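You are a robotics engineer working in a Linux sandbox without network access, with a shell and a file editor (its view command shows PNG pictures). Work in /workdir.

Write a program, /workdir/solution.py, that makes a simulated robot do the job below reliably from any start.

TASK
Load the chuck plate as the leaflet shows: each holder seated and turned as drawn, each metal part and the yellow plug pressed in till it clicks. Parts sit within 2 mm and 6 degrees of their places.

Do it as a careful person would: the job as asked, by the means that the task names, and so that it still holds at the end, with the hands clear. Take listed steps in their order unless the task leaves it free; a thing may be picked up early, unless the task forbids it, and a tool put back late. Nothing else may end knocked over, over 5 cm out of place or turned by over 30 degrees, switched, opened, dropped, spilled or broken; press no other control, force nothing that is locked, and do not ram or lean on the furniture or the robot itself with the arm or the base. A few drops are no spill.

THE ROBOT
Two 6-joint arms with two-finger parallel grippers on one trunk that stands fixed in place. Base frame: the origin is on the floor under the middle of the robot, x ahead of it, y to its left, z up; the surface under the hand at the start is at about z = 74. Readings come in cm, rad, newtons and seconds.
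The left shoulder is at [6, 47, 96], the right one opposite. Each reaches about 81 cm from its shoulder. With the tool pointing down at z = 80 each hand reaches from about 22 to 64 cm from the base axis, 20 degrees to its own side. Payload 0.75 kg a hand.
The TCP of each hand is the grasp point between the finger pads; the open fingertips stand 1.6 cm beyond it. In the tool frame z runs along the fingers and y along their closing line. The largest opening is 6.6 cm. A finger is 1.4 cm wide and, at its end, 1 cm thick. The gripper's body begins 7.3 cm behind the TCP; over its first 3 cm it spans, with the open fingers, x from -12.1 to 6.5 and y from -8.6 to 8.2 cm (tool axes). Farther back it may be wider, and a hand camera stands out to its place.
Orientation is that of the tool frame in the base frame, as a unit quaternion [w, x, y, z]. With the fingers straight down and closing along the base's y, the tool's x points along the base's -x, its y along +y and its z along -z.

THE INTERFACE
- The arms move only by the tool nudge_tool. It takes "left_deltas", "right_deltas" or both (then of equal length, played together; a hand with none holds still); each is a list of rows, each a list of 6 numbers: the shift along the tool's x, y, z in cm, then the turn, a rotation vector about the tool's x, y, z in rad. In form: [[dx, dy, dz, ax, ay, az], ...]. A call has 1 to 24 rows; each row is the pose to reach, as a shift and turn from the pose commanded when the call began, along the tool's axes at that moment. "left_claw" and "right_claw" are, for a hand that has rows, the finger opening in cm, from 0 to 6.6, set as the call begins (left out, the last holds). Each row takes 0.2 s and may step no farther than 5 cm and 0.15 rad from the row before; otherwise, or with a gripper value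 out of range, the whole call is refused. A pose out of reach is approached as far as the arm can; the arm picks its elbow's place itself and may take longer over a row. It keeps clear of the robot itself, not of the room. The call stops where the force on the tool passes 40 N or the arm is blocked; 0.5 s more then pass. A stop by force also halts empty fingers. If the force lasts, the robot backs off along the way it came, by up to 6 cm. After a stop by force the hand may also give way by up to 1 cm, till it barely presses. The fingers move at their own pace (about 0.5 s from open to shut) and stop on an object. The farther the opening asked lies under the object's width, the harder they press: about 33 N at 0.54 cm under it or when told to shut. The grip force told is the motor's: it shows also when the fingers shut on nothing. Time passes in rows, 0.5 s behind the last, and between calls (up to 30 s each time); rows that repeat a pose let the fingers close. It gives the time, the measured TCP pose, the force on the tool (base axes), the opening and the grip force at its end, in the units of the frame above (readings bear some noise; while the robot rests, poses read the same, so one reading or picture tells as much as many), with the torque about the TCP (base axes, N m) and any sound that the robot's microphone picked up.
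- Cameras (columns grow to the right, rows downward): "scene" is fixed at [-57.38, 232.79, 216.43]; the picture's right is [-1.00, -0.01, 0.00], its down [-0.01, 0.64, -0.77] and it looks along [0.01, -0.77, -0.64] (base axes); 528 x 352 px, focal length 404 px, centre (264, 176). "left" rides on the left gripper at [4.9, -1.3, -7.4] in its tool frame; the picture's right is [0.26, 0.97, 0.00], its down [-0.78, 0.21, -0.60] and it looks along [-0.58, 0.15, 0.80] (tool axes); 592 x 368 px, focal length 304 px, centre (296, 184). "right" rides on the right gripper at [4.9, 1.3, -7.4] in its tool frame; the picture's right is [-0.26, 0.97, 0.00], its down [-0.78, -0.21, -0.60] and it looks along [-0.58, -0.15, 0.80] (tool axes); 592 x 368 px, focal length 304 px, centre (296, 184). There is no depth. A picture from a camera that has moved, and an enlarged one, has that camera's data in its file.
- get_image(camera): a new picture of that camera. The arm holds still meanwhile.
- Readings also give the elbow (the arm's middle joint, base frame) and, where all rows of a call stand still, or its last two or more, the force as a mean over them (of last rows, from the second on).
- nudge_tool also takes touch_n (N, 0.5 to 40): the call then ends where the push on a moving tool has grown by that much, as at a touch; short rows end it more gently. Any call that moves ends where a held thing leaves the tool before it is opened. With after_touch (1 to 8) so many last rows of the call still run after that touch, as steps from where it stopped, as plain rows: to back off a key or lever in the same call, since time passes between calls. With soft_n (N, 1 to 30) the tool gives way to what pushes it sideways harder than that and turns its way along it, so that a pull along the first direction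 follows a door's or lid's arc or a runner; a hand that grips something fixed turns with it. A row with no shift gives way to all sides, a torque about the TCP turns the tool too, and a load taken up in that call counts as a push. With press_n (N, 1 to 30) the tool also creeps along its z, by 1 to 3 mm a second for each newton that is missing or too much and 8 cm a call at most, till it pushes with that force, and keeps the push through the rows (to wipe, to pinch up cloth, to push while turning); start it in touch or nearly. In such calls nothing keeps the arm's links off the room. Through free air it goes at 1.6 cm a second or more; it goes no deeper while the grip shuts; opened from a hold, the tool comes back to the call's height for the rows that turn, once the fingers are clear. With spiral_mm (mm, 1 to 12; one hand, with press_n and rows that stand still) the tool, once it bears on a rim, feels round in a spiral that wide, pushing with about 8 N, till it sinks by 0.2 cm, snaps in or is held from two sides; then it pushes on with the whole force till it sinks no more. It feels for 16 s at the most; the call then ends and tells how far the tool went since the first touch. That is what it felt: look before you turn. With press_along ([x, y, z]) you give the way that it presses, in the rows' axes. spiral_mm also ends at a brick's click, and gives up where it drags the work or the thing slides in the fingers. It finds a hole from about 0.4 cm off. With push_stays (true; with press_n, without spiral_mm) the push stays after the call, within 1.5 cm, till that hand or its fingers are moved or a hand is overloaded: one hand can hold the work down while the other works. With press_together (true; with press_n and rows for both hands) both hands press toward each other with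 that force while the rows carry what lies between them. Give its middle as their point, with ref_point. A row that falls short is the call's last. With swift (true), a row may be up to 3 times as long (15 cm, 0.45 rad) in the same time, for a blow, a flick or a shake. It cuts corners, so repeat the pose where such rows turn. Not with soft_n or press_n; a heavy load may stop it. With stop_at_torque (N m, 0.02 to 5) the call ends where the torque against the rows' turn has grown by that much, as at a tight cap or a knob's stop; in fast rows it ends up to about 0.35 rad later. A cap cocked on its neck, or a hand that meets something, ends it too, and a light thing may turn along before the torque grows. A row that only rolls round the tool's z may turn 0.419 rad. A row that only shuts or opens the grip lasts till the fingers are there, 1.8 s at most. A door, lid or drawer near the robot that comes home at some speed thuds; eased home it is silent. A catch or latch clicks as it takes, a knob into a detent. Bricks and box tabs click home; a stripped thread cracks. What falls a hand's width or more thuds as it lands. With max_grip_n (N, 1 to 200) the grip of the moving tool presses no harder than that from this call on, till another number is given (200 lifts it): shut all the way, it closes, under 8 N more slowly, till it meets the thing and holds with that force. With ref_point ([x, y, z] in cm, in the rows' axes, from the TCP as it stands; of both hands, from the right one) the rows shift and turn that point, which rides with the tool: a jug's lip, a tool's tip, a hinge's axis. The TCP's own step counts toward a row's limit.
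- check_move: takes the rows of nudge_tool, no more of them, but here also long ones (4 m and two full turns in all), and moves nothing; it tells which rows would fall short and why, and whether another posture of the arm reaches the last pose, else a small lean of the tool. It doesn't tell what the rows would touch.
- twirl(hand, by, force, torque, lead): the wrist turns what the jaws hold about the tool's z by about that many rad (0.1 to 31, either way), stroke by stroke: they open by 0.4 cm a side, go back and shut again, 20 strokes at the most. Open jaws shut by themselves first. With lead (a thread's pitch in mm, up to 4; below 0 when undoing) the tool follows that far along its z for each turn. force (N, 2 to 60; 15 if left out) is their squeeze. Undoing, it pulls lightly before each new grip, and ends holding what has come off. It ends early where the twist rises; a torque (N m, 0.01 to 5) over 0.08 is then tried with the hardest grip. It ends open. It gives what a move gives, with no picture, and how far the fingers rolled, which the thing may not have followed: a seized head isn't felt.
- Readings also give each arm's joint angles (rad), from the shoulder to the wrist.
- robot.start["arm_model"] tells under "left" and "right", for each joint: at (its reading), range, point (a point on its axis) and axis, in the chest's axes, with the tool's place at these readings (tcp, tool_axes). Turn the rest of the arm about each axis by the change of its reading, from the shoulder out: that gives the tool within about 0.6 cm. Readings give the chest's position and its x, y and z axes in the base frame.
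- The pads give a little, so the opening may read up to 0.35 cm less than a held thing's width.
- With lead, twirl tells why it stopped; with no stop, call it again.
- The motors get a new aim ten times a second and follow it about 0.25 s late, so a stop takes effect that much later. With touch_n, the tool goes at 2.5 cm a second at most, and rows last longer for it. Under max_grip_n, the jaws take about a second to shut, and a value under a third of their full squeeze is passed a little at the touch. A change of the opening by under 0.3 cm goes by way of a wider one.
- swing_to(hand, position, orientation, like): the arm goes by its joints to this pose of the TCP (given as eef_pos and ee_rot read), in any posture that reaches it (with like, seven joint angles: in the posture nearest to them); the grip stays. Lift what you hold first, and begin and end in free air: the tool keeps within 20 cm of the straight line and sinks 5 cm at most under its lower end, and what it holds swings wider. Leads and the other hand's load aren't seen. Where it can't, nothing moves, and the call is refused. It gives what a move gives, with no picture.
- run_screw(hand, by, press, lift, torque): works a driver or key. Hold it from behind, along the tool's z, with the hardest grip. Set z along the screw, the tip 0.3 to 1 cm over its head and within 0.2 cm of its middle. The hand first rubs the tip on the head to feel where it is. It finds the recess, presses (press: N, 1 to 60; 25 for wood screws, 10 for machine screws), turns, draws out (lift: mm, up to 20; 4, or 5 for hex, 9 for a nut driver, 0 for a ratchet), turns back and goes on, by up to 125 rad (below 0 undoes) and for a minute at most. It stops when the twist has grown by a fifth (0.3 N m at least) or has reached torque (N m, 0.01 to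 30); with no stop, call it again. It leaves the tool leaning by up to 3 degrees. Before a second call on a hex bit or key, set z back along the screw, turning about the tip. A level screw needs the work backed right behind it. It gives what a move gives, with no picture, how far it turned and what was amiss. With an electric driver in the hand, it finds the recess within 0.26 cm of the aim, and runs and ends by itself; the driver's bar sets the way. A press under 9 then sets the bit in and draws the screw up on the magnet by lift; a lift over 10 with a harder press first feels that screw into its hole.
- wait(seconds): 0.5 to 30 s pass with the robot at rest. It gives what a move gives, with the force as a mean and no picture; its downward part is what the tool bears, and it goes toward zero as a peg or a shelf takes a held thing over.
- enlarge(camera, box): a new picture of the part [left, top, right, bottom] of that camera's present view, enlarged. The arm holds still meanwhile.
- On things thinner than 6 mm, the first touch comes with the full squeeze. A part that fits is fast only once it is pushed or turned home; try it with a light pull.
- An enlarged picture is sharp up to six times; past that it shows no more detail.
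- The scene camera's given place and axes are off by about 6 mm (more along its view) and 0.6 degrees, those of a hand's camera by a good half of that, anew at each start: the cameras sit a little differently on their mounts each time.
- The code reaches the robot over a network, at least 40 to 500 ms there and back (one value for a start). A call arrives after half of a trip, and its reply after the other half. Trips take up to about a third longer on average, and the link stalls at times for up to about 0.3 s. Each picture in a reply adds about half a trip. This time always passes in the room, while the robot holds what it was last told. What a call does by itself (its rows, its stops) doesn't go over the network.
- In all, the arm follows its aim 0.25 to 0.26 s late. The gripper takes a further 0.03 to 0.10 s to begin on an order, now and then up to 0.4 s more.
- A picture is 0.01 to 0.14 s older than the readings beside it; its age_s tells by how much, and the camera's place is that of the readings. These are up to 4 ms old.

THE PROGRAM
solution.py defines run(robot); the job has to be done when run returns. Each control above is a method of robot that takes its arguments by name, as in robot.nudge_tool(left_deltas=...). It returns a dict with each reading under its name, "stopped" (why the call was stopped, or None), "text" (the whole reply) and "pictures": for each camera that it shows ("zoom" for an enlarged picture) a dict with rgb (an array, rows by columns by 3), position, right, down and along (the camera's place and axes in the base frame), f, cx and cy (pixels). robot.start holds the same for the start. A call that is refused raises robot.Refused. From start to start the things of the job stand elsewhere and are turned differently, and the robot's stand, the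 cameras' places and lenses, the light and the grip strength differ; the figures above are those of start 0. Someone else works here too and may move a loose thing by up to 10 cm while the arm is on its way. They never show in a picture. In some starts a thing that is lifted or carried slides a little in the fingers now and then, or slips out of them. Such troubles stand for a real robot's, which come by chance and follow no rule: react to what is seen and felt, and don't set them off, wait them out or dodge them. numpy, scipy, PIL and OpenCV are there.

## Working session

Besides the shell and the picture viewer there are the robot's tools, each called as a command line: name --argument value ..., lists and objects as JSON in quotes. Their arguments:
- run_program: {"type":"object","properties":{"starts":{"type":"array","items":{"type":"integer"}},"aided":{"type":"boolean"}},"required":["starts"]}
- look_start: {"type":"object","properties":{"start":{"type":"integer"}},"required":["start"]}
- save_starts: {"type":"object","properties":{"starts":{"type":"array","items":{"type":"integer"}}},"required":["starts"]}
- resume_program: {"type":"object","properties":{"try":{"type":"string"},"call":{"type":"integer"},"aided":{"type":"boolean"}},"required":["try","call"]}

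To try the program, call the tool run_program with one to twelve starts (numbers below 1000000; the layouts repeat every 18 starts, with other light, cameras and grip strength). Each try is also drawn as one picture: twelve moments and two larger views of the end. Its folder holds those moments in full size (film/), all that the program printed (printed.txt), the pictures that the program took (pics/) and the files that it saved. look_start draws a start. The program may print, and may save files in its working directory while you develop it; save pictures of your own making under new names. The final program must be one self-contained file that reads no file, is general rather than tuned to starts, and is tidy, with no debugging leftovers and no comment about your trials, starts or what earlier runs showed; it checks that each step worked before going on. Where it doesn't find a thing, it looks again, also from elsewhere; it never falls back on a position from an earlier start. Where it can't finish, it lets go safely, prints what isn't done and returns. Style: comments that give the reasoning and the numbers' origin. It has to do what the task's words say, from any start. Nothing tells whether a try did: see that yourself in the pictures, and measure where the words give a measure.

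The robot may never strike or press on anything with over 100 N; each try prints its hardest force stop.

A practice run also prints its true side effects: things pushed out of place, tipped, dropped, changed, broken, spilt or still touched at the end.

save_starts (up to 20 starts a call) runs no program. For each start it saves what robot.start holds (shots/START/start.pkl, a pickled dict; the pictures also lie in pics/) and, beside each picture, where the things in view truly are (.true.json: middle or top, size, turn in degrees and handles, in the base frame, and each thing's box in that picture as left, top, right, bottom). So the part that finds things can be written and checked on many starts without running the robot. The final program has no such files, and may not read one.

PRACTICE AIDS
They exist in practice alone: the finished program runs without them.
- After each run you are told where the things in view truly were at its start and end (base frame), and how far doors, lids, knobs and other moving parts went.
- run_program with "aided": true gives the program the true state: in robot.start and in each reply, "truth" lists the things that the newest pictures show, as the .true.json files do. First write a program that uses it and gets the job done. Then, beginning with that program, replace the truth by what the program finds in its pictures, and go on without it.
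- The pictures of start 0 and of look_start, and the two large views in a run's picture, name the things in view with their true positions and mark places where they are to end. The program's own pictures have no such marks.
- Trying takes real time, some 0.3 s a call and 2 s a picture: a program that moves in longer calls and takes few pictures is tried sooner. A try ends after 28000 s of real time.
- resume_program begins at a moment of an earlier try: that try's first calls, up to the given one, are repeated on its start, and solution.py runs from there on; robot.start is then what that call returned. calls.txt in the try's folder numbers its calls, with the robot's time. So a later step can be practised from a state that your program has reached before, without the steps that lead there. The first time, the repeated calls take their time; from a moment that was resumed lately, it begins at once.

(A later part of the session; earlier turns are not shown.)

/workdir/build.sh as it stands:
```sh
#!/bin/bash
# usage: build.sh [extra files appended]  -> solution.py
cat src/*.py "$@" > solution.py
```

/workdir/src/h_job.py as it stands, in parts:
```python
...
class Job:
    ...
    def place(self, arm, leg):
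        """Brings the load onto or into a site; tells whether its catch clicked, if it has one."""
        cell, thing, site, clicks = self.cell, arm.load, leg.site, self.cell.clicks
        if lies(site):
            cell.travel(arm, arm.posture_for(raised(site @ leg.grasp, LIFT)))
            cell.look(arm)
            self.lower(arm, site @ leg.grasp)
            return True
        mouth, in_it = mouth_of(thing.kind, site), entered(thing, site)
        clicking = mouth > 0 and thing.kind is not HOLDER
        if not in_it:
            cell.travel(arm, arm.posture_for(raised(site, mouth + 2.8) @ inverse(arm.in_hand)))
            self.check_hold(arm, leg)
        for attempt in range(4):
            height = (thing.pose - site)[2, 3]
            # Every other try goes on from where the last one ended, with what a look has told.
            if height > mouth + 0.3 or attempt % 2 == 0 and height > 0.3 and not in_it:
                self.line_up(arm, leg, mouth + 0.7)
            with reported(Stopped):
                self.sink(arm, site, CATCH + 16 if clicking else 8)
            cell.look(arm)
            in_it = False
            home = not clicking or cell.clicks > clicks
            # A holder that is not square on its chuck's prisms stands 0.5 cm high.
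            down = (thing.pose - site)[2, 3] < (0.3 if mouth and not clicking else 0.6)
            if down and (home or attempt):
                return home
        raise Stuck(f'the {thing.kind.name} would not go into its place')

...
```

```bash
cd /workdir && cat src/f_cell.py
```

```text
# ----------------------------------------------------------------------------------------------
# The cell: what stands where, moves that keep clear of it, and pictures tied to the board.
# ----------------------------------------------------------------------------------------------

# In the base frame: the trunk; and what is kept out of until it has been looked at, namely the
# layer in which the tallest thing could stand and the back of the table, where leaflets stand.
TRUNK = Solids([box((-20, 17), 62, (0, 97))])
UNSEEN_LAYER = Solids([box(200, 200, (70, BOARD_HEIGHT + 11))])
UNSEEN_BACK = Solids([box((64, 200), 200, (70, BOARD_HEIGHT + 27))])
# In the board's frame: the part of the table that is searched, and the rest, which stays unseen.
FIELD_X, FIELD_Y = (-12, 37), (-50, 42)
# The table is bare for 12 cm to either side of the board; things are put down well within that.
SAFE_X, SAFE_Y = (BOARD_X[0] + 1, 45), (BOARD_Y[0] - 7, BOARD_Y[1] + 7)
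UNSEEN_SIDE = Solids([box(200, (-200, FIELD_Y[0] - 2), (-5, 8)),
                      box((20, 200), (-200, FIELD_Y[0] - 2), (-5, 27))])
PARKED = np.array([0, -0.35, 1.85, 0, 1.6, 0])     # the hand high and close to its own shoulder
# With a load and a straighter elbow than this, the joints' friction reads as 40 N and stops it.
LEAST_BEND = 0.58


def shoulder_spared(path):
    """The path with the pads in much the same places, but a shoulder that never rises."""
    def pads(q):
        return drawn_back(links(q)[6], -PAD)[:, :3, 3] / 100

    places, path = pads(path), path.copy()
    path[:, 1] = np.maximum.accumulate(path[:, 1])
    for _ in range(4):
        slopes = jacobians(path)[2] * (np.arange(6) != 1)[:, None]
        damped = inverse(slopes.swapaxes(1, 2) @ slopes + 0.05 ** 2 * np.eye(3))
        path += (slopes @ damped @ (places - pads(path))[..., None])[..., 0]
    return path[path[:, 2] > min(LEAST_BEND, path[1, 2] - 0.01, path[0, 2] - 0.03)]


def eased(count):
    return (1 - np.cos(np.arange(1, count + 1) * np.pi / count)) / 2


class Cell:
    def __init__(self, robot):
        self.robot = robot
        self.arms = [Arm(robot, side) for side in ('left', 'right')]
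        self.board = Body(board_shape(), pose())
        self.leaflet = None
        self.things = []
        self.surveyed = False
        self.lost_at = None                         # where a missing thing is to be sought first
        self.clicks = 0

    def other(self, arm):
        return self.arms[arm is self.arms[0]]

    def carrier(self, thing):
        return next((arm for arm in self.arms if arm.load is thing), None)

    def lose(self, thing, why):
        """Strikes a thing off the list, so that it will be sought anew."""
        self.things.remove(thing)
        self.lost_at, self.surveyed = thing.pose[:3, 3], False
        return Stuck(f'the {thing.kind.name} {why}')

    def listen(self, reply):
        self.clicks += 'snap' in reply['text'] or 'click' in reply['text']
        return reply

    def standing(self, but=()):
        """The bodies on the table."""
        held = [arm.load for arm in self.arms]
        return [body for body in [self.board, self.leaflet] + self.things
                if body is not None and body not in but and body not in held]

    def obstacles(self, arm, but=(), with_other_arm=True):
        found = [(TABLE, pose()), (TRUNK, arm.base)] + screens_of(self.standing(but))
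        found += [(UNSEEN_SIDE, pose()) if self.surveyed else (UNSEEN_LAYER, arm.base)]
        found += [(UNSEEN_BACK, arm.base)] * (self.leaflet is None)
        other = self.other(arm)
        if with_other_arm:
            found += other.parts()
            if other.load:
                found.append((other.load.shape.solids, other.tool @ other.in_hand))
        return found

    def room(self, arm, postures):
        """How clear the arm and its load are of everything, in each of the postures."""
        points = list(arm.skin(postures, arm.opening))
        if arm.load:
            points.append(carry(arm.tool_at(postures) @ arm.in_hand, arm.load.kind.skin))
        return gaps(np.concatenate(points, -2), self.obstacles(arm))

    # -- moving --------------------------------------------------------------------------------

    def follow(self, arm, path, pace, rest=0, **options):
        """Runs along a dense path of postures, by `pace` cm a row at most.

        Each call eases in and out.  Near full stretch the force reading makes much of the joints'
        friction, so that shoulder and elbow have to go slowly there, or the robot would stop.
        """
        tools = arm.tool_at(path)
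        steps, turns = step_between(tools[:-1], tools[1:]), np.abs(np.diff(path, axis=0))
        rows = np.max([norm(steps[:, :3]), 30 * norm(steps[:, 3:]), 20 * turns.max(1),
                       42 * turns[:, 1:3].max(1) / path[1:, 2]], 0) / pace
        # With little torque to spare, the shoulder rises by about 0.1 rad a second at most.
        rows = np.maximum(rows, -75 * np.diff(path[:, 1]) * (burden(path[1:], arm.weight) > 0.88))
        rows = np.r_[0, np.cumsum(rows + 1e-6)]
        calls = int(rows[-1] / (13 - rest)) + 1
        for call in range(calls):
            # Easing makes the middle rows pi/2 times as long as the mean.
            at = (call + eased(int(np.pi / 2 * rows[-1] / calls) + 2)) * rows[-1] / calls
            postures = np.column_stack([np.interp(at, rows, angles) for angles in path.T])
            reply = self.listen(arm.nudge(postures, rest * (call == calls - 1), **options))
            # Held things stop the fingers; without one they get to the opening asked for.
            if arm.load and arm.opening < arm.gripped - SQUEEZE + 0.1:
                thing, arm.load = arm.load, None
                thing.pose = arm.tool @ arm.in_hand
                raise self.lose(thing, 'slipped out of the fingers')
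            sagging = options.get('push') is None and (arm.tool_at(arm.aim) - arm.tool)[2, 3] > 3
            if sagging and burden(arm.posture, arm.weight) > 0.92:
                arm.strength = max(arm.strength - 0.02, 0.9)
            if sagging or reply['stopped']:
                raise Stopped(f'the {arm.side} arm: {reply["stopped"] or "it did not rise"}')

    def waypoints(self, arm, start, goal):
        """The start, the goal, and postures through which a way between them may lead."""
        # Leaning back at the shoulder lifts the hand at any reach; the wrist keeps its aim.
        lifts = np.outer([0.12, 0.25, 0.4, 0.6], [0, -1, 0, 0, 1, 0])
        points = [start + lifts, goal + lifts]
        # A load that is too much for the shoulder is raised by the elbow or by a roll of the
        # forearm, and then folded in under or beside the forearm till the shoulder can take it.
        if burden(start, arm.weight) > arm.strength:
            folds = start + grid([0], [0], [-0.3, -0.15, 0, 0.2, 0.4], [-1.4, -0.7, 0, 0.7, 1.4],
                                 [0, 0.5, 1, 2], [0])
            points += [folds, folds - [0, 0.35, 0, 0, 0, 0]]
        low, high = arm.errors[arm.OFFSET] + [JOINTS_LOW, JOINTS_HIGH]
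        low[2] = LEAST_BEND
        low, high = np.min([low, start, goal], 0), np.max([high, start, goal], 0)
        return np.vstack([start, goal, np.unique(np.vstack(points).clip(low, high), axis=0)])

    def route(self, arm, goal):
        """The legs of the shortest way that is clear and asks no more of the shoulder than it can
        give.  Each leg is tested only once it is part of the best way so far.
        """
        nodes = self.waypoints(arm, arm.posture, goal)
        ends, rooms = arm.tool_at(nodes[:2])[:, :3, 3], self.room(arm, nodes[:2])

        def squeeze(postures):
            # In flight the arm may be 2 cm off its way; near the ends it is slow and true.
            away = norm(arm.tool_at(postures)[:, None, :3, 3] - ends)
            needed = np.minimum(2.5, (rooms - 0.3 * np.abs(rooms) + 0.2 * away).min(1) - 0.1)
            short = (needed - self.room(arm, postures)).clip(0)
            return np.where(short < 0.3 + 0.6 * needed.clip(0), 15 * short, np.inf)

        def overload(postures):
            excess = (burden(postures, arm.weight) - arm.strength).clip(0)
            return np.where(excess < 0.04, 200 * excess, np.inf)

        def leg(a, b):
            return np.linspace(nodes[a], nodes[b], 2 + int(12 * lengths[a, b]))

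        steps = nodes - nodes[:, None]
        lengths, rising = norm(steps * [3, 3, 2.5, 1, 1, 0.8]), steps[..., 1] < -0.01
        tight, heavy = squeeze(nodes), overload(nodes)
        costs = (1 + lengths + np.maximum.outer(tight, tight)
                 + np.where(rising, np.maximum.outer(heavy, heavy), 0))
        tested = set()
        while len(tested) < 500:
            (_, cost, *_), before = dijkstra(costs, indices=0, return_predecessors=True)
            if np.isinf(cost):
                break
            way = [(before[1], 1)]
            while way[0][0] != 0:
                way.insert(0, (before[way[0][0]], way[0][0]))
            if tested.issuperset(way):
                return [leg(a, b) for a, b in way]
            for a, b in set(way) - tested:
                costs[a, b] = (1 + lengths[a, b] + squeeze(leg(a, b)).max()
                               + (overload(leg(a, b)).max() if rising[a, b] else 0))
                tested.add((a, b))
        raise Stuck(f'no clear way for the {arm.side} arm')

    def travel(self, arm, goal, **options):
        """Goes to a posture; after a stop it tries again more slowly."""
        if np.isnan(goal).any():
            raise Stuck(f'out of the {arm.side} arm\'s reach')
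        for pace in (3.0 if arm.load else 4.0, 1.5, 0.8):
            if np.abs(goal - arm.posture).max() < 0.03 and not options:
                return
            try:
                for leg in self.route(arm, goal):
                    self.follow(arm, leg, pace, **options)
                return
            except Stopped as stop:
                trouble = stop
        raise trouble

    def glide(self, arm, *targets, pace=0.8, **options):
        """Moves the tool along straight lines.  In touch, they go on from the last one's aim."""
        start = arm.posture if options.get('push') is None else arm.aim
        corners = [arm.tool_at(start), *targets]
        tools = np.vstack([stepped(a, np.outer(np.linspace(0, 1, 12), step_between(a, b)))
                           for a, b in zip(corners, corners[1:])])
        path = arm.posture_for(tools)
        if np.isnan(path).any() or np.abs(np.diff(path, axis=0)).max() > 0.5:
            raise Stuck(f'out of the {arm.side} arm\'s reach')
        if options.get('push') is None and burden(start, arm.weight) > arm.strength:
            path = shoulder_spared(path)
        self.follow(arm, path, pace, **options)

    # -- looking -------------------------------------------------------------------------------

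    def shoot(self, arm):
        picture = self.listen(self.robot.get_image(camera=arm.side))['pictures'][arm.side]
        return Shot(arm, picture, self.other(arm))

    def enlarge(self, arm, shot, points):
        """Adds an enlargement that holds the points, unless it would gain little."""
        whole = shot.pictures[0]
        pixels = np.clip(whole.project(carry(inverse(shot.pose), points)), 0, whole.size)
        share = max((np.ptp(pixels, axis=0) + 16) / whole.size)
        if share < 0.75:
            size = whole.size * max(share, 1 / 5)
            corner = np.clip((pixels.min(0) + pixels.max(0) - size) / 2, 0, whole.size - size)
            frame = np.r_[corner, corner + size].round().tolist()
            reply = self.robot.enlarge(camera=arm.side, box=frame)
            shot.pictures.append(Picture(reply['pictures']['zoom']))

    def camera_merit(self, shot, count=160):
        """A function that rates poses of the camera by the board's edges; None if few show."""
        shape = self.board.shape
        some = shot.edges(self.board, screens_of(self.standing([self.board])))
        if len(some) < 30:
            return None
        some = RANDOM.choice(some, count, p=shape.lengths[some] / shape.lengths[some].sum())
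        edge_map, expected = functools.cache(shot.edge_map), shot.pose

        def merit(cameras, tolerance):
            boards = expected @ inverse(cameras)
            return shot.evidence(edge_map(tolerance), carry(boards, shape.points[some]),
                                 shape.tangents[some] @ boards[:, :3, :3].swapaxes(1, 2),
                                 np.zeros((1, 3))).mean((1, 2))

        return merit

    def register(self, arm, shot, least=25):
        """Finds where the camera truly was, from the board's edges, and teaches that to the arm."""
        expected, prior = shot.pose, shot.covariance
        screens = screens_of(self.standing([self.board]))
        for widening in (0, 2, 12):
            shot.pose = expected
            if widening:
                merit = self.camera_merit(shot)
                if merit is None:
                    break
                shot.pose = home_in(merit, expected, widening * prior)
            elif np.trace(prior[3:, 3:]) > (0.8 * DEG) ** 2:
                continue                            # too unsure for the fit's reach of 5 pixels
            fit([shot], [self.board], {shot: prior * (1 + widening)}, screens)
            if self.board.found > max(0.6 * self.board.seen, least):
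                # The shapes' own small errors set a floor under what one picture can tell.
                arm.learn(shot.pose, shot.measured + doubt(0.03, 0.06))
                shot.covariance = shot.covariance + doubt(0.01, 0.02)
                if not self.other(arm).taught:
                    self.other(arm).guess = arm.base
                return True
        shot.pose, shot.covariance = expected, prior
        return False

    def refit(self, body, shots, spread, widenings=(4, 25)):
        """Draws a body onto its edges near where it was last seen; tells whether they are there.

        Where the fit is right, 0.7 to 1 of the edges in sight are found.
        """
        before, search, best = body.pose, Search(shots, self.standing([body])), (0.6, None)
        for widening in (0, *widenings):
            if widening:
                body.pose = home_in(search.merit(body.shape, before), before, widening * spread)
            fit(shots, [body], {body: spread * max(widening, 1)}, search.screens)
            # A wider search has to do clearly better, since it has more chances of a false match.
            share = body.found / body.seen - 0.05 * bool(widening)
            if share > best[0] and body.found > (12 if widening else 6):
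                best = share, body.pose
            if best[0] > 0.75:
                break
        body.pose = before if best[1] is None else best[1]
        return best[1] is not None

    def find_load(self, arm, shot):
        """Finds anew how the load sits in the hand."""
        load, pads = arm.load, drawn_back(shot.pose @ inverse(arm.eye), -PAD)
        # Between flat pads a thing can slide and swivel, but hardly move in any other way.
        spread = doubt([0.2, 0.1, 0.2], [0.8, 2.5, 0.8], pads[:3, :3])
        swivels = pads @ pose(axes=about(EY, np.arange(-90, 91, 6) * DEG)) @ inverse(pads)
        load.pose = shot.pose @ arm.held
        if not self.refit(load, [shot], spread):
            search, guesses = Search([shot], self.standing()), swivels @ load.pose
            load.pose = max(guesses, key=lambda T: search.merit(load.shape, T)(T[None], 5)[0])
            if not self.refit(load, [shot], spread):
                return False
        arm.held = inverse(shot.pose) @ load.pose
        return True

    def look(self, arm, focus=None):
        """A shot whose camera is tied to the board."""
        shot = self.shoot(arm)
        if focus is not None:
            self.enlarge(arm, shot, focus)
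        if arm.load:
            shot.saw_load = self.find_load(arm, shot)
            shot.fingers.append((arm.load.shape.solids, arm.held))
        self.register(arm, shot)
        if arm.load:
            arm.load.pose = shot.pose @ arm.held
        return shot

    def viewpoint(self, arm, points, distances, earlier, steepness=(45, 88)):
        """A clear posture from which the camera sees most of the points, and from another side
        than the earlier shots did; or None.
        """
        count, lens = 6000, Picture(self.robot.start['pictures'][arm.side])
        aims = points[RANDOM.integers(len(points), size=count)] / 2 + points.mean(0) / 2
        sights = about(EZ, RANDOM.uniform(-np.pi, np.pi, count)) @ about(
            EY, np.pi / 2 + RANDOM.uniform(*steepness, count) * DEG)
        # The aim lies in the upper half of the picture, which the fingers leave free.
        axes = (sights @ about(EZ, RANDOM.uniform(-np.pi, np.pi, count))
                @ about(EX, -RANDOM.uniform(5, 22, count) * DEG))
        cameras = pose(aims - sights[:, :, 2] * RANDOM.uniform(*distances, (count, 1)), axes)
        postures = arm.posture_for(cameras @ inverse(arm.eye))
        usable = (arm.leeway(postures) > 0.1) & (postures[:, 2] > 0.65)
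        cameras, postures = cameras[usable], postures[usable]

        seen = carry(inverse(cameras), points)
        fingers = [(FINGER_SOLIDS, inverse(arm.eye) @ T) for T in finger_frames(arm.opening)]
        free = first_met(np.zeros(3), seen.reshape(-1, 3), fingers, 0.3).reshape(seen.shape[:2])
        worth = lens.holds(lens.project(seen), 15) & (seen[..., 2] > 5) & (free >= 1)
        worth = worth * np.minimum(1, np.mean(distances) / norm(seen)) ** 2
        screens = screens_of(self.standing())
        for shot in earlier:
            eye = shot.pose[:3, 3]
            saw = shot.covers(points, screens, 15) & (norm(points - eye) < 1.3 * max(distances))
            likeness = (unit(cameras[:, None, :3, 3] - points) * unit(eye - points)).sum(-1)
            worth = worth * np.where(saw, 0.6 * np.minimum(np.arccos(likeness.clip(-1, 1)), 1), 1)
        thrift = 1 / (1 + 0.08 * norm(postures - arm.posture))
        screens += self.other(arm).parts()
        best = 0, None
        for k in np.argsort(-worth.sum(1) * thrift)[:400]:
            if worth[k].sum() * thrift[k] <= 1.03 * best[0]:
                break
            merit = thrift[k] * worth[k] @ (first_met(cameras[k, :3, 3], points, screens) >= 1)
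            if merit > best[0] and self.room(arm, postures[k]) > 2.5:
                best = merit, postures[k]
        return best[1]

    # -- the first looks -----------------------------------------------------------------------

    def find_board(self):
        """Looks down on the table from several places until the board has been found."""
        shape = self.board.shape
        for arm, y in zip(self.arms * 3, (10, -10, 25, -25, 0, -40)):
            self.travel(self.other(arm), PARKED)
            tool = pose([27, y, 110 - BOARD_HEIGHT], about(EY, np.pi + 5 * DEG))
            self.travel(arm, arm.posture_for(tool))
            shot, base = self.shoot(arm), arm.guess
            # The board is tried at every cm and every 3 degrees; the tolerance of 5 pixels takes
            # up these steps and the camera's tilt.
            some = shape.showing(np.array([-3.0, 0, 45]))
            some = RANDOM.choice(some, 200, p=shape.lengths[some] / shape.lengths[some].sum())
            shifts = grid(range(25, 56), range(-35, 36), [0])
            guesses, edge_map = [], shot.edge_map(5)
            for axes in about(EZ, np.arange(0, 360, 3) * DEG):
                merits = shot.evidence(edge_map, shape.points[some] @ axes.T,
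                                       shape.tangents[some] @ axes.T, shifts).mean(0)
                guesses.append((merits.max(), pose(shifts[merits.argmax()], axes)))
            for _, guess in sorted(guesses, key=lambda pair: -pair[0])[:4]:
                arm.guess = inverse(guess) @ base
                shot.pose, shot.covariance = arm.camera()
                shot.others = []
                if self.register(arm, shot, least=150):
                    return shot
            arm.guess = base
        raise Stuck('the board with the chuck plate was not found')

    def survey(self, points, shots, arms, distances=(28, 42), **options):
        """Adds a shot for each of the arms listed, each to show most that is new of the points."""
        for arm in arms:
            self.travel(self.other(arm), PARKED)
            posture = self.viewpoint(arm, points, distances, shots, **options)
            if posture is not None:
                self.travel(arm, posture)
                shots.append(self.look(arm, points))

    def nearer_arm(self, place):
        return min(self.arms, key=lambda arm: norm(arm.mount()[:3, 3] - place))
```

```bash
cd /workdir && cat src/g_plan.py; cat dev/log.py; cat sum.sh tr.sh
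```

```text
# ----------------------------------------------------------------------------------------------
# Planning.  One grasp has to suit both the place where a thing is taken and that where it is put.
# If none does, because the thing lies on its side or on the other arm's half of the table, it is
# set down on the way and gripped anew.  What lies too far off for a sound grasp is first dragged
# nearer, or else moved a short way with a makeshift one.
# ----------------------------------------------------------------------------------------------

BACK_OFF, LIFT = 6.0, 6.0   # the open hand comes and goes along its fingers, a load straight up
LEG = 4.0                   # the cost of one leg; a lean of 40 degrees costs 1
BARRED = 12.0               # the cost of a grasp that has no room at all
REGULAR, MAKESHIFT, DRAG, HELD = range(4)           # a grasp's uses; HELD is that of a load in hand
LOOSE_SOLIDS = [kind.shape.solids for kind in KINDS]

Leg = collections.namedtuple('Leg', 'arm grasp width use site last')


def opening_for(width):
    return np.minimum(OPEN, width + 2.2)


def within(points, x, y):
    """Whether each set of points lies wholly between the limits."""
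    return ((points[..., :2] > [x[0], y[0]]) & (points[..., :2] < [x[1], y[1]])).all((-1, -2))


def unlikeness(A, B, radius):
    """How far poses are apart, with a turn counted by its arc at the radius."""
    return norm(step_between(A, B) * np.repeat([1, radius], 3))


def clear_of_board(points):
    """The points raised to the plate's top, so that the board under them is no obstacle."""
    return np.maximum(points, [-np.inf, -np.inf, 1.55])


def drag_sites(thing, standing):
    """Poses to which a thing can be dragged in a straight line, if it rests on a flat face."""
    floor = carry(thing.pose, thing.shape.corners)[:, 2].min()
    on_board = floor > TABLE_Z / 2
    on_spigot = thing.kind is HOLDER and thing.pose[2, 2] > 0.5
    if floor > 0.5 or np.abs(thing.pose[2, :3]).max() < 0.99 or on_spigot:
        return np.zeros((0, 4, 4))
    steps = grid(np.arange(-12, 7, 1.5), np.arange(-24, 25, 3), [0],
                 [0], [0], np.arange(-90, 91, 15) * DEG)
    limits = (BOARD_X, BOARD_Y) if on_board else (SAFE_X, SAFE_Y)
    steps = steps[within(carry(stepped(thing.pose, steps), thing.shape.corners), *limits)]
    for share in np.linspace(0, 1, 13):
        points = carry(stepped(thing.pose, share * steps), thing.kind.skin)
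        room = gaps(clear_of_board(points) if on_board else points, screens_of(standing), 1.0)
        # It may touch something at first, but then has to draw away from it.
        first = room.min(initial=1) if share == 0 else first
        steps = steps[room > min(first - 0.2 + 1.5 * share, 0.7)]
    return stepped(thing.pose, steps)


def stopovers(thing, standing):
    """Poses on the board in which a thing could be set down, and what speaks against each."""
    kind, obstacles = thing.kind, screens_of(standing)
    spots = grid(*(np.arange(low + 3, high - 2, 3) for low, high in (BOARD_X, BOARD_Y)), [0])
    spots = spots[gaps(spots[:, None] + np.outer([3.1, 4.5, 7], EZ), obstacles) > 2.9]
    spins = yaws(360, 30 if kind is PLUG else 20)
    # The plug would roll, and a holder topple off its spigot; that lies down, or goes into the
    # rack or a chuck.  Of two like sides, the one that is now higher stays up.
    lying = [spins @ about(EX, np.copysign(np.pi / 2, thing.pose[2, 1])),
             spins @ about(EY, np.copysign(np.pi / 2, -thing.pose[2, 0]))]
    turns = np.vstack(lying * (kind is not PLUG) + [spins] * (kind is not HOLDER))
    rises = -(kind.shape.corners @ turns[:, 2].T).min(0)
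    sites = pose(spots[:, None] + np.outer(rises, EZ), turns).reshape(-1, 4, 4)
    points = carry(sites, kind.skin[::3])
    sites = sites[within(points, BOARD_X, BOARD_Y)
                  & (gaps(clear_of_board(points), obstacles, 1.5) >= 1.5)]
    if kind is not HOLDER:
        return sites, np.full(len(sites), 0.5)
    holes = np.vstack([pose(hole + 0.56 * EZ, spins) for hole in RACK_HOLES]
                      + [pose(top + SEATS[HOLDER] * EZ, yaws(360, 90)) for top in CHUCKS.values()])
    holes = holes[gaps(carry(holes, kind.skin), obstacles[1:]) > 1.0]
    return np.vstack([sites, holes]), np.r_[np.full(len(sites), 0.5), np.zeros(len(holes))]


def stations(tools, whence=None):
    """Poses that the hand passes on its way to and from each of the tool's poses: empty along its
    fingers, and with its load from above, or dragging it from `whence`.
    """
    empty = drawn_back(tools[:, None], BACK_OFF * np.array([0, 0.5, 0.25, 1]))
    if whence is None:
        return np.hstack([empty, raised(tools[:, None], LIFT * np.array([0.5, 1]))])
    steps = np.arange(1, 6)[:, None] / 6 * step_between(tools, whence)[:, None]
    return np.hstack([empty, stepped(tools[:, None], steps)])


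def strain(arm, tools, weights, lifting=True):
    """The cost of a tool's poses for their lean, and for the arm's limits of reach and strength."""
    postures = arm.posture_for(tools)
    spare, costs = arm.leeway(postures), np.full(len(tools), np.inf)
    some = spare > 0
    postures, lean = postures[some], np.arccos(np.clip(-tools[some, 2, 2], -1, 1))
    weights, lifting = (np.broadcast_to(each, len(tools))[some] for each in (weights, lifting))
    burdens = burden(postures, weights)
    heavy = np.clip(1 + (burdens - arm.strength) / 0.04, 0, 1)
    # What is too heavy for the shoulder has to be raised by the elbow, which needs bend to
    # spare, and be folded in by the wrist, which has to relieve the shoulder enough.
    folded = postures * [1, 1, 1, 0, 0, 1] + [0, 0, -0.15, 0.8, JOINTS_HIGH[4], 0]
    # A lift of 6 cm takes 0.2 rad of bend, so from 0.8 rad it ends at the least bend allowed.
    lift = (0.5 * heavy + 5 * heavy ** 3 * np.exp((0.8 - postures[:, 2]) / 0.08)
            + 60 * (burden(folded, weights) - arm.strength + 0.01).clip(0))
    # The more burden and the straighter the elbow, the more force the joints' friction feigns.
    # The robot begins to stop for it where this ratio is about 1.1.
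    feigned = np.exp((burdens / np.sqrt(postures[:, 2]) - 1.08) / 0.08)
    costs[some] = ((lean / (40 * DEG)) ** 2 + 2 * np.exp(-spare[some] / 0.12) + feigned
                   + 0.5 * heavy + 10 * (burdens - arm.strength).clip(0) + lifting * lift)
    return costs


class Plan:
    """The cheapest way to bring a thing to one of the goals: its `cost`, and its `legs`.

    A table holds the cost of each grasp of each arm at each site: the start, the goals, the
    stopovers.  It begins with reach and lean alone; the slow test for clearance is added to the
    most promising entries until the best way passes through none but tested ones.
    """

    def __init__(self, cell, thing, goals, banned=(), direct=False):
        self.arms, self.thing, self.kind = cell.arms, thing, thing.kind
        self.goals, self.banned = goals, banned
        self.obstacles = [cell.obstacles(arm, [thing], with_other_arm=False) for arm in cell.arms]
        self.sites, self.ends, self.drags = np.array([thing.pose, *goals]), 1 + len(goals), 0
        self.risks, self.known = np.zeros(self.ends), {}
        others = cell.standing([thing, cell.board])
        self.corners = np.vstack([carry(body.pose, body.shape.corners)
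                                  for body in others or [cell.board]])
        for height in (0, 3, 6):            # a goal is barred while another thing is in or over it
            points = carry(raised(goals, height), self.kind.skin)
            self.risks[1:][gaps(points, screens_of(others)) < -0.25] = np.inf
        self.grasps, self.widths = self.kind.grasps, self.kind.widths
        self.uses = np.full(len(self.grasps), REGULAR)
        self.drawbacks = 0.3 * (self.widths > 5.5)              # the open hand is barely wider
        self.carrier = cell.carrier(thing)
        if self.carrier:
            self.add_grasps(HELD, self.carrier.gripped, inverse(self.carrier.in_hand)[None], [0])
        self.solve()
        if self.cost > 2.5 * LEG and not direct:                # a way of two legs may be cheaper
            if not self.carrier and self.easiest_start() > 0.75 * LEG:
                sites = drag_sites(thing, cell.standing([thing]))
                self.add_sites(sites, np.full(len(sites), 0.5))
                self.drags, uses = len(sites), [MAKESHIFT] + [DRAG] * (len(sites) > 0)
                for use, number, face in itertools.product(uses, (0, 1), self.kind.faces):
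                    self.add_grasps(use, face[1], *self.makeshifts(use, number, *face))
            self.add_sites(*stopovers(thing, cell.standing([thing])))
            self.solve()

    def add_sites(self, sites, risks):
        self.sites, self.risks = np.vstack([self.sites, sites]), np.r_[self.risks, risks]

    def add_grasps(self, use, width, grasps, drawbacks):
        self.grasps = np.vstack([self.grasps, grasps])
        self.drawbacks = np.r_[self.drawbacks, drawbacks]
        self.uses = np.r_[self.uses, [use] * len(grasps)]
        self.widths = np.r_[self.widths, [width] * len(grasps)]

    def crowding(self, number, tools, widths, at_goal=False):
        """The cost of an arm's grasps for what is near the hand; `tools` lists their stations."""
        arm, obstacles = self.arms[number], self.obstacles[number]
        postures = arm.posture_for(tools)
        usable = (arm.leeway(postures).min(1) > -0.05) & (np.ptp(postures, axis=1).max(1) < 0.9)
        for other, T in self.banned:
            if other is arm:
                usable &= unlikeness(tools[:, 0], T, 3) > 1.5
        costs = np.full(len(tools), np.inf)
        loose = [obstacle for obstacle in obstacles if obstacle[0] in LOOSE_SOLIDS]
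        for width in np.unique(widths[usable]):
            some = usable & (widths == width)
            fingers, rest = arm.skin(postures[some], opening_for(width))
            # A corner may reach in between the points of the palm's skin.
            pokes = gaps(carry(inverse(tools[some]), self.corners), [(PALM_SOLIDS, pose())])
            # The fingers may come within millimetres of what is fixed, or what they fit a part to.
            costs[some] = BARRED * (np.exp(-np.minimum(gaps(rest, obstacles), pokes).min(1) / 0.55)
                                    + np.exp(-gaps(fingers, [] if at_goal else loose).min(1) / 0.28)
                                    + np.exp(-gaps(fingers, obstacles).min(1) / 0.11))
        return costs

    def easiest_start(self):
        columns = np.argsort(self.costs[0])[:40]
        self.test(0 * columns, columns)
        return self.costs[0, columns].min()

    def makeshifts(self, use, number, axis, width, low, high):
        """Grasps for a thing that is hard to get at: anywhere on a pair of faces, and up to 28
        degrees askew.  They are sampled ever more narrowly round the best samples so far.
        """
        arm, thing, weight = self.arms[number], self.thing, self.kind.weight * (use != DRAG)
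        hand = np.vstack([PALM_SKIN] + [carry(T, FINGER_SKIN)
                                        for T in finger_frames(opening_for(width))])
        upward = thing.pose[2, :3] - axis * (axis @ thing.pose[2, :3])
        # The pads' place on the faces, the skew, the lean about the closing line, and the side.
        samples, tried = RANDOM.uniform(-1, 1, (6000, 7)), []
        for spread in np.outer([0.12, 0.08, 0.04, 0.02, 0], [3, 3, 3, 3, 3, 1, 0]):
            places = low + (high - low) * (samples[:, :3] + 1) / 2
            skews = 28 * DEG * samples[:, 3:5] / norm(samples[:, 3:5]).clip(1)[:, None]
            axes = (turn(np.cross(EY, axis) * np.pi / 2) @ about(EZ, np.pi * (samples[:, 6] > 0))
                    @ about(EY, 1.1 * np.pi * samples[:, 5]) @ turn(skews @ [EX, EZ]))
            grasps = drawn_back(pose(places, axes), PAD)
            # A load swivels if its weight hangs beside the pads' line, as it does at 15 N cm.  And
            # it may slide down by half a cm, which pads near its upper edge cannot afford.
            twists = weight * norm(np.cross(places - thing.kind.centre, axis))
            depths = np.min((np.abs(np.where(upward > 0, high, low) - places) + RIM)
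                            / (np.abs(upward) + 1e-4), 1)
            drawbacks = (1 + (norm(skews) / (15 * DEG)) ** 2 + (twists / 5) ** 2
                         + (use != DRAG) * (0.5 + 4 * np.exp((RIM - depths) / 0.5)))
            tools = thing.pose @ grasps
            costs = strain(arm, tools, weight) + drawbacks + 1000 * (tools[:, 2, 2] > 0)
            some = np.argsort(costs)[:min(250, (costs < 1000).sum())]
            # Askew, the open hand may graze the thing itself.
            room = gaps(carry(grasps[some], hand), [(thing.shape.solids, pose())])
            grazing = BARRED * np.exp(-room / 0.12)
            costs = costs[some] + grazing + self.crowding(
                number, stations(tools[some])[:, :2], np.full(len(some), width))
            tried.append((costs, grasps[some], drawbacks[some] + grazing))
            if not len(some):
                break
            best = samples[some[np.argsort(costs)[:20]]]
            samples = np.clip(RANDOM.choice(best, 300) + RANDOM.normal(0, spread, (300, 7)), -1, 1)
        # Which one suits the other end of a leg is not known yet, so unlike ones are picked.
        (costs, grasps, drawbacks), picked = map(np.concatenate, zip(*tried)), []
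        while len(picked) < 8 and costs.min(initial=np.inf) < 3 * BARRED:
            picked.append(costs.argmin())
            costs[unlikeness(grasps, grasps[picked[-1]], 5) < 1] = np.inf
        return grasps[picked], drawbacks[picked]

    def test(self, sites, columns):
        """Adds their crowding to entries of the table.  Like poses of the tool are tested once."""
        fresh = ~self.tested[sites, columns] & np.isfinite(self.costs[sites, columns])
        self.tested[sites, columns] = True
        numbers, grasps = np.divmod(columns, len(self.grasps))
        cases = np.c_[numbers, (sites > 0) & (sites < self.ends), self.uses[grasps] == DRAG]
        for number, at_goal, dragging in np.unique(cases[fresh], axis=0):
            some = fresh & (cases == (number, at_goal, dragging)).all(1)
            chosen, widths = self.grasps[grasps[some]], self.widths[grasps[some]]
            whence = self.sites[0] @ chosen if dragging else None
            tools = stations(self.sites[sites[some]] @ chosen, whence)
            keys = [(number, dragging, width, *T.round(2).flat)
                    for T, width in zip(tools[:, 0], widths)]
            new = list({key: k for k, key in enumerate(keys) if key not in self.known}.values())
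            if new:
                costs = self.crowding(number, tools[new], widths[new], at_goal)
                costs[costs >= BARRED] = np.inf
                self.known.update(zip([keys[k] for k in new], costs))
            self.costs[sites[some], columns[some]] += [self.known[key] for key in keys]

    def tabulate(self):
        """A row for each site; the columns are the grasps of one arm, then those of the other."""
        tools, count = self.sites[:, None] @ self.grasps, len(self.grasps)
        # Ruling out at once what would put the palm through the table saves most of the work.
        floor = (self.kind.shape.corners @ self.sites[:, 2, :3].T).min(0) + self.sites[:, 2, 3]
        lowest = (tools[..., 2, :] @ np.c_[np.vstack(PALM), np.ones(8 * len(PALM))].T).min(-1)
        usable = (tools[..., 2, 2] < 0) & (lowest > np.minimum(floor, 0)[:, None] - 0.2)
        usable[1:self.ends, np.isin(self.uses, (MAKESHIFT, DRAG))] = False
        usable[self.ends + self.drags:, self.uses == DRAG] = False
        costs = np.full((2, *usable.shape), np.inf, np.float32)
        rows, columns = np.nonzero(usable)
        weights = self.kind.weight * (self.uses[columns] != DRAG)
        for arm, table in zip(self.arms, costs):
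            table[usable] = strain(arm, tools[usable], weights, (rows == 0) | (rows >= self.ends))
        # The poorer a grasp, the less far the thing should be moved and turned with it.
        moves = (0.06 * norm((self.sites - self.sites[0])[:, :3, 3])
                 + 1 - self.sites[:, 2, :3] @ self.sites[0, 2, :3])
        costs += self.risks[:, None] + self.drawbacks + np.outer(moves, self.uses != REGULAR)
        self.costs, self.tested = np.hstack(costs), np.zeros((len(self.sites), 2 * count), bool)
        if self.carrier:
            self.costs[0], self.tested[0] = np.inf, True
            self.costs[0, (1 + self.arms.index(self.carrier)) * count - 1] = 0

    def solve(self):
        self.tabulate()
        self.cost, self.legs, rows = np.inf, [], np.arange(len(self.sites))
        for batch in range(40, 2000, 20):
            # The least costs from the start to each site and grasp, and from each to a goal.
            to_site = np.where(rows == 0, 0, np.inf).astype(np.float32)
            from_site = np.where((rows > 0) & (rows < self.ends), 0, np.inf).astype(np.float32)
            for _ in range(4):
                to_grasp = (to_site[:, None] + self.costs).min(0) + LEG
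                from_grasp = (from_site[:, None] + self.costs).min(0) + LEG
                to_site = np.minimum(to_site, (to_grasp + self.costs).min(1))
                from_site = np.minimum(from_site, (from_grasp + self.costs).min(1))
            if np.isinf(from_site[0]):
                return
            site, legs, entries = 0, [], []
            while from_site[site] > 0:
                column = (from_grasp + self.costs[site]).argmin()
                entries.append((site, column))
                site = (from_site + self.costs[:, column]).argmin()
                entries.append((site, column))
                number, k = divmod(column, len(self.grasps))
                legs.append(Leg(self.arms[number], self.grasps[k], self.widths[k], self.uses[k],
                                self.sites[site], site < self.ends))
            if all(self.tested[entry] for entry in entries):
                self.cost, self.legs = from_site[0], legs
                return
            through = self.costs + np.minimum(to_site[:, None] + from_grasp,
                                              from_site[:, None] + to_grasp)
            through[self.tested] = np.inf
            through[:self.ends] -= LEG              # a flaw at an end rules out most ways at once
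            through[tuple(zip(*entries))] -= 100
            self.test(*np.divmod(np.argsort(through, None)[:batch], through.shape[1]))




import pickle, time, os
LOG=[]; FLOG=open('trace.txt','w',buffering=1); ST=dict(site=None,shot=None)
np.set_printoptions(precision=2,suppress=True,linewidth=200)
def fmt(a):
    if isinstance(a,np.ndarray) and a.shape==(6,): return '[%.2f %.2f %.2f|%.1f %.1f %.1f]'%(*a[:3],*(a[3:]/DEG))
    if isinstance(a,(float,np.floating)): return '%.2f'%a
    return str(a)
def NOTE(*a): print('#%d'%len(LOG),*map(fmt,a),file=FLOG)
class Tap:
    """wraps the robot, logging everything"""
    def __init__(s,robot,start=None): s.r=robot; s.start=start or robot.start; s.Refused=robot.Refused
    def __getattr__(s,name):
        f=getattr(s.r,name)
        def g(**k):
            r=f(**k); LOG.append(name); s.last=r
            if name=='nudge_tool':
                other=[l for l in r['text'].split('\n') if not l.startswith(('left_','right_','chest','clock','left joints','right joints','stops so far'))]
                if other: NOTE('  TEXT',' '.join(other)[:400])
            return r
        return g
def SAW(tag,shot,bodies):
    for n,p in enumerate(shot.pictures):
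        im=np.ascontiguousarray((255*(p.rgb[:,:,::-1]/255.)**0.8).astype(np.uint8)); keep=shot.fingers; shot.fingers=keep[:2]
        for b,c in zip(bodies,itertools.cycle([(0,0,255),(0,255,0),(255,0,255),(255,255,0),(0,255,255),(255,128,0)])):
            some=shot.edges(b,screens_of([o for o in bodies if o is not b]))
            for u,v in p.project(carry(inverse(shot.pose)@b.pose,b.shape.points[some])):
                if 0<=u<im.shape[1]-1 and 0<=v<im.shape[0]-1: im[int(v+.5),int(u+.5)]=c
        shot.fingers=keep; cv2.imwrite('v%03d_%s%d.jpg'%(len(LOG),tag,n),cv2.rotate(im,cv2.ROTATE_180),[cv2.IMWRITE_JPEG_QUALITY,92])
def descr(p):
    th=p.thing; at=th.pose; out=[]
    for a,G,w,use,to,last in p.legs:
        l=[np.arccos(-(T@G)[2,2])/DEG for T in (at,to)]; q=[a.posture_for(T@G) for T in (at,to)]; b=[burden(x,th.kind.weight*(use!=DRAG)) for x in q]; at=to
        mk='' if use==REGULAR else ' %s%s'%(['','MK','DRAG','HELD'][int(use)],drawn_back(G,-PAD)[:3,3].round(1))
        out.append('%s%.1f%s %.0f>%.0f b%.2f>%.2f e%.2f>%.2f@%.0f,%.0f%s'%(a.side[0],w,mk,*l,*b,q[0][2],q[1][2],*to[:2,3],'' if last else 'U' if to[2,2]>.9 else 'L'))
    return '%s %.1f [%s]'%(th.kind.name[-4:],p.cost,'; '.join(out))
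def PLANNED(p): NOTE('PLAN',descr(p))
def CHECKPOINT(job):
    NOTE('CHECKPOINT','cpu %.0f'%time.process_time()); cell=job.cell; ix=lambda b:None if b is None else cell.things.index(b); G=GOALS
    pickle.dump(dict(start=cell.robot.start,calls=len(LOG),arms=[({k:v for k,v in a.__dict__.items() if k not in('robot','load')},ix(a.load)) for a in cell.arms],leaflet=cell.leaflet and cell.leaflet.pose,things=[(b.kind.name,b.pose) for b in cell.things],reached=[G.index(k) for k in job.reached],banned=[(cell.arms.index(a),T) for a,T in job.banned]),open(f'cp_{len(LOG)}.pkl','wb'))
def restore(robot,path):
    D=pickle.load(open(path,'rb')); job=Job(Tap(robot,D['start'])); cell=job.cell; KN={k.name:k for k in KINDS}; LOG.extend([None]*D['calls'])
    cell.things=[Body(KN[n].shape,p,KN[n]) for n,p in D['things']]; cell.leaflet=Body(leaflet_shape(),D['leaflet']); cell.surveyed=True
    for a,(d,l) in zip(cell.arms,D['arms']): a.__dict__.update(d); a.load=None if l is None else cell.things[l]
    job.reached={GOALS[k] for k in D['reached']}; job.banned=[(cell.arms[k],T) for k,T in D.get('banned',[])]; job.note_fitted()
    return job
def wrap(cls,name):
    def deco(w):
        f=getattr(cls,name); setattr(cls,name,lambda *a,**k:w(f,*a,**k))
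    return deco
@wrap(Arm,'nudge')
def _(f,arm,postures,rest=0,claw=None,push=None):
    r=f(arm,postures,rest,claw,push)
    NOTE('   mv',arm.side[0],len(postures),'t%.0f'%r['clock'],'q',arm.q[[1,2,4]],'off',step_between(arm.tool_at(arm.aim),arm.tool),'F',(about(EZ,-arm.q[0])@r[arm.side+'_contact_force']).round(0),'b%.2f'%burden(arm.q,arm.weight),'w',arm.opening,'' if push is None else push)
    return r
@wrap(Job,'carry_to')
def _(f,job,arm,*a,**k):
    f(job,arm,*a,**k)
    if 'push' in k: NOTE('sink','%.0f'%-k['push'][2],step_between(ST['site'],arm.tool@arm.in_hand))
@wrap(Job,'place')
def _(f,job,arm,leg):
    ST['site']=leg.site; th=arm.load; r=f(job,arm,leg); NOTE('placed',r,step_between(leg.site,th.pose)); return r
@wrap(Job,'line_up')
def _(f,job,arm,leg,h):
    f(job,arm,leg,h); tip=pose(-arm.load.kind.foot*EZ); NOTE('hover err',step_between(raised(leg.site,h)@tip,arm.load.pose@tip))
@wrap(Job,'lower')
def _(f,job,arm,tool):
    f(job,arm,tool); NOTE('laid',(arm.tool-tool)[2,3])
@wrap(Job,'release')
def _(f,job,arm,th):
    f(job,arm,th); NOTE('RESTS',th.pose[:3,3],th.pose[2,:3])
@wrap(Job,'sight')
def _(f,job,arm,th):
    try: return f(job,arm,th)
    finally: SAW('sight',ST['shot'],job.cell.standing())
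@wrap(Job,'carry_out')
def _(f,job,plan):
    PLANNED(plan); f(job,plan); CHECKPOINT(job)
@wrap(Job,'take_stock')
def _(f,job,*a):
    f(job,*a); NOTE('STOCK',[(b.kind.name[-4:],*b.pose[:3,3].round(1).tolist(),round(float(b.pose[2,2]),2)) for b in job.loose()],'missing',[k.name for k in job.missing()]); CHECKPOINT(job)
@wrap(Plan,'__init__')
def _(f,p,*a,**k):
    f(p,*a,**k)
    if p.carrier: PLANNED(p)
@wrap(Cell,'look')
def _(f,cell,arm,*a):
    s=ST['shot']=f(cell,arm,*a)
    if arm.load: SAW('load',s,[arm.load]+cell.standing())
    return s
@wrap(Cell,'route')
def _(f,cell,arm,goal):
    r=f(cell,arm,goal); NOTE('route',arm.side,len(r)); return r
@wrap(Cell,'register')
def _(f,cell,arm,shot,**k):
    e=shot.pose; r=f(cell,arm,shot,**k); b=cell.board
    NOTE('reg' if r else 'UNREG',arm.side,getattr(b,'found',0)/getattr(b,'seen',1),getattr(b,'seen',0.),step_between(e,shot.pose)); return r
@wrap(Cell,'refit')
def _(f,cell,b,*a,**k):
    e=b.pose; r=f(cell,b,*a,**k); NOTE('refit',b.kind.name,r,b.found/b.seen,b.seen,step_between(e,b.pose)); return r
_print=print
def print(*a,**k):
    _print(*a,**k)
    if 'file' not in k: _print('#%d PRINT'%len(LOG),*a,file=FLOG)
RESUME=None
_run=run
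def run(robot):
    try:
        if not RESUME: return _run(Tap(robot))
        job=restore(robot,RESUME); job.cell.find_board=lambda:None; ts=job.take_stock
        job.take_stock=lambda shots=():None if shots else ts()
        job.work(); job.finish()
    finally:
        import resource; NOTE('END cpu %.0f'%time.process_time(),'MB',resource.getrusage(resource.RUSAGE_SELF).ru_maxrss//1024)
_slit_marks=slit_marks
def slit_marks(shot,at,screens):
    r=_slit_marks(shot,at,screens); ST.setdefault('marks',{})[shot]=r; return r
@wrap(Job,'tell_ends')
def _(f,job,block,shots):
    ST['marks']={}; n=len(LOG); z=block.pose[2,2]; f(job,block,shots); NOTE('SLITS',sum(ST['marks'].values())*1e4,'calls',len(LOG)-n,'z %.1f>%.1f'%(z,block.pose[2,2]))
#!/bin/bash
# condensed view of a trace
grep "PLAN\| laid \| sink \|PRINT\|stopped in\|END\|SLITS" $1/trace.txt | sed 's/: the force on the tool.*//' | awk '/PLAN/{printf "\n%s",$0; nl=1; next} /sink/{gsub(/\[/,"");split($6,a,"|"); if(nl)printf "\n    "; nl=0; printf "%d:%.1f ",$3,a[1]; next} {printf "\n   %s",$0; nl=1}' | cut -c1-220; echo
#!/bin/bash
# tr.sh run from to [all]
awk -F'[# ]' -v a=$2 -v b=$3 '$2>=a && $2<=b' runs/$1/trace.txt | if [ -n "$4" ]; then cat; else grep -v " reg \| refit "; fi | sed 's/: the force on the tool.*//' | cut -c1-175
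```

```bash
cd /workdir && sed -i "s/prisms stands 0.5 cm high\./prisms stands up to 0.5 cm high./" src/h_job.py && awk 'length>100{print FILENAME": "FNR}' src/*.py; ./build.sh dev/log.py && python -c "import ast;ast.parse(open('solution.py').read())" && free -m && df -h /workdir | tail -1
```

```text
               total        used        free      shared  buff/cache   available
Mem:            3987         295        3786          13          59        3692
Swap:              0           0           0
/dev/vda        252G  3.3G   78G   5% /
```

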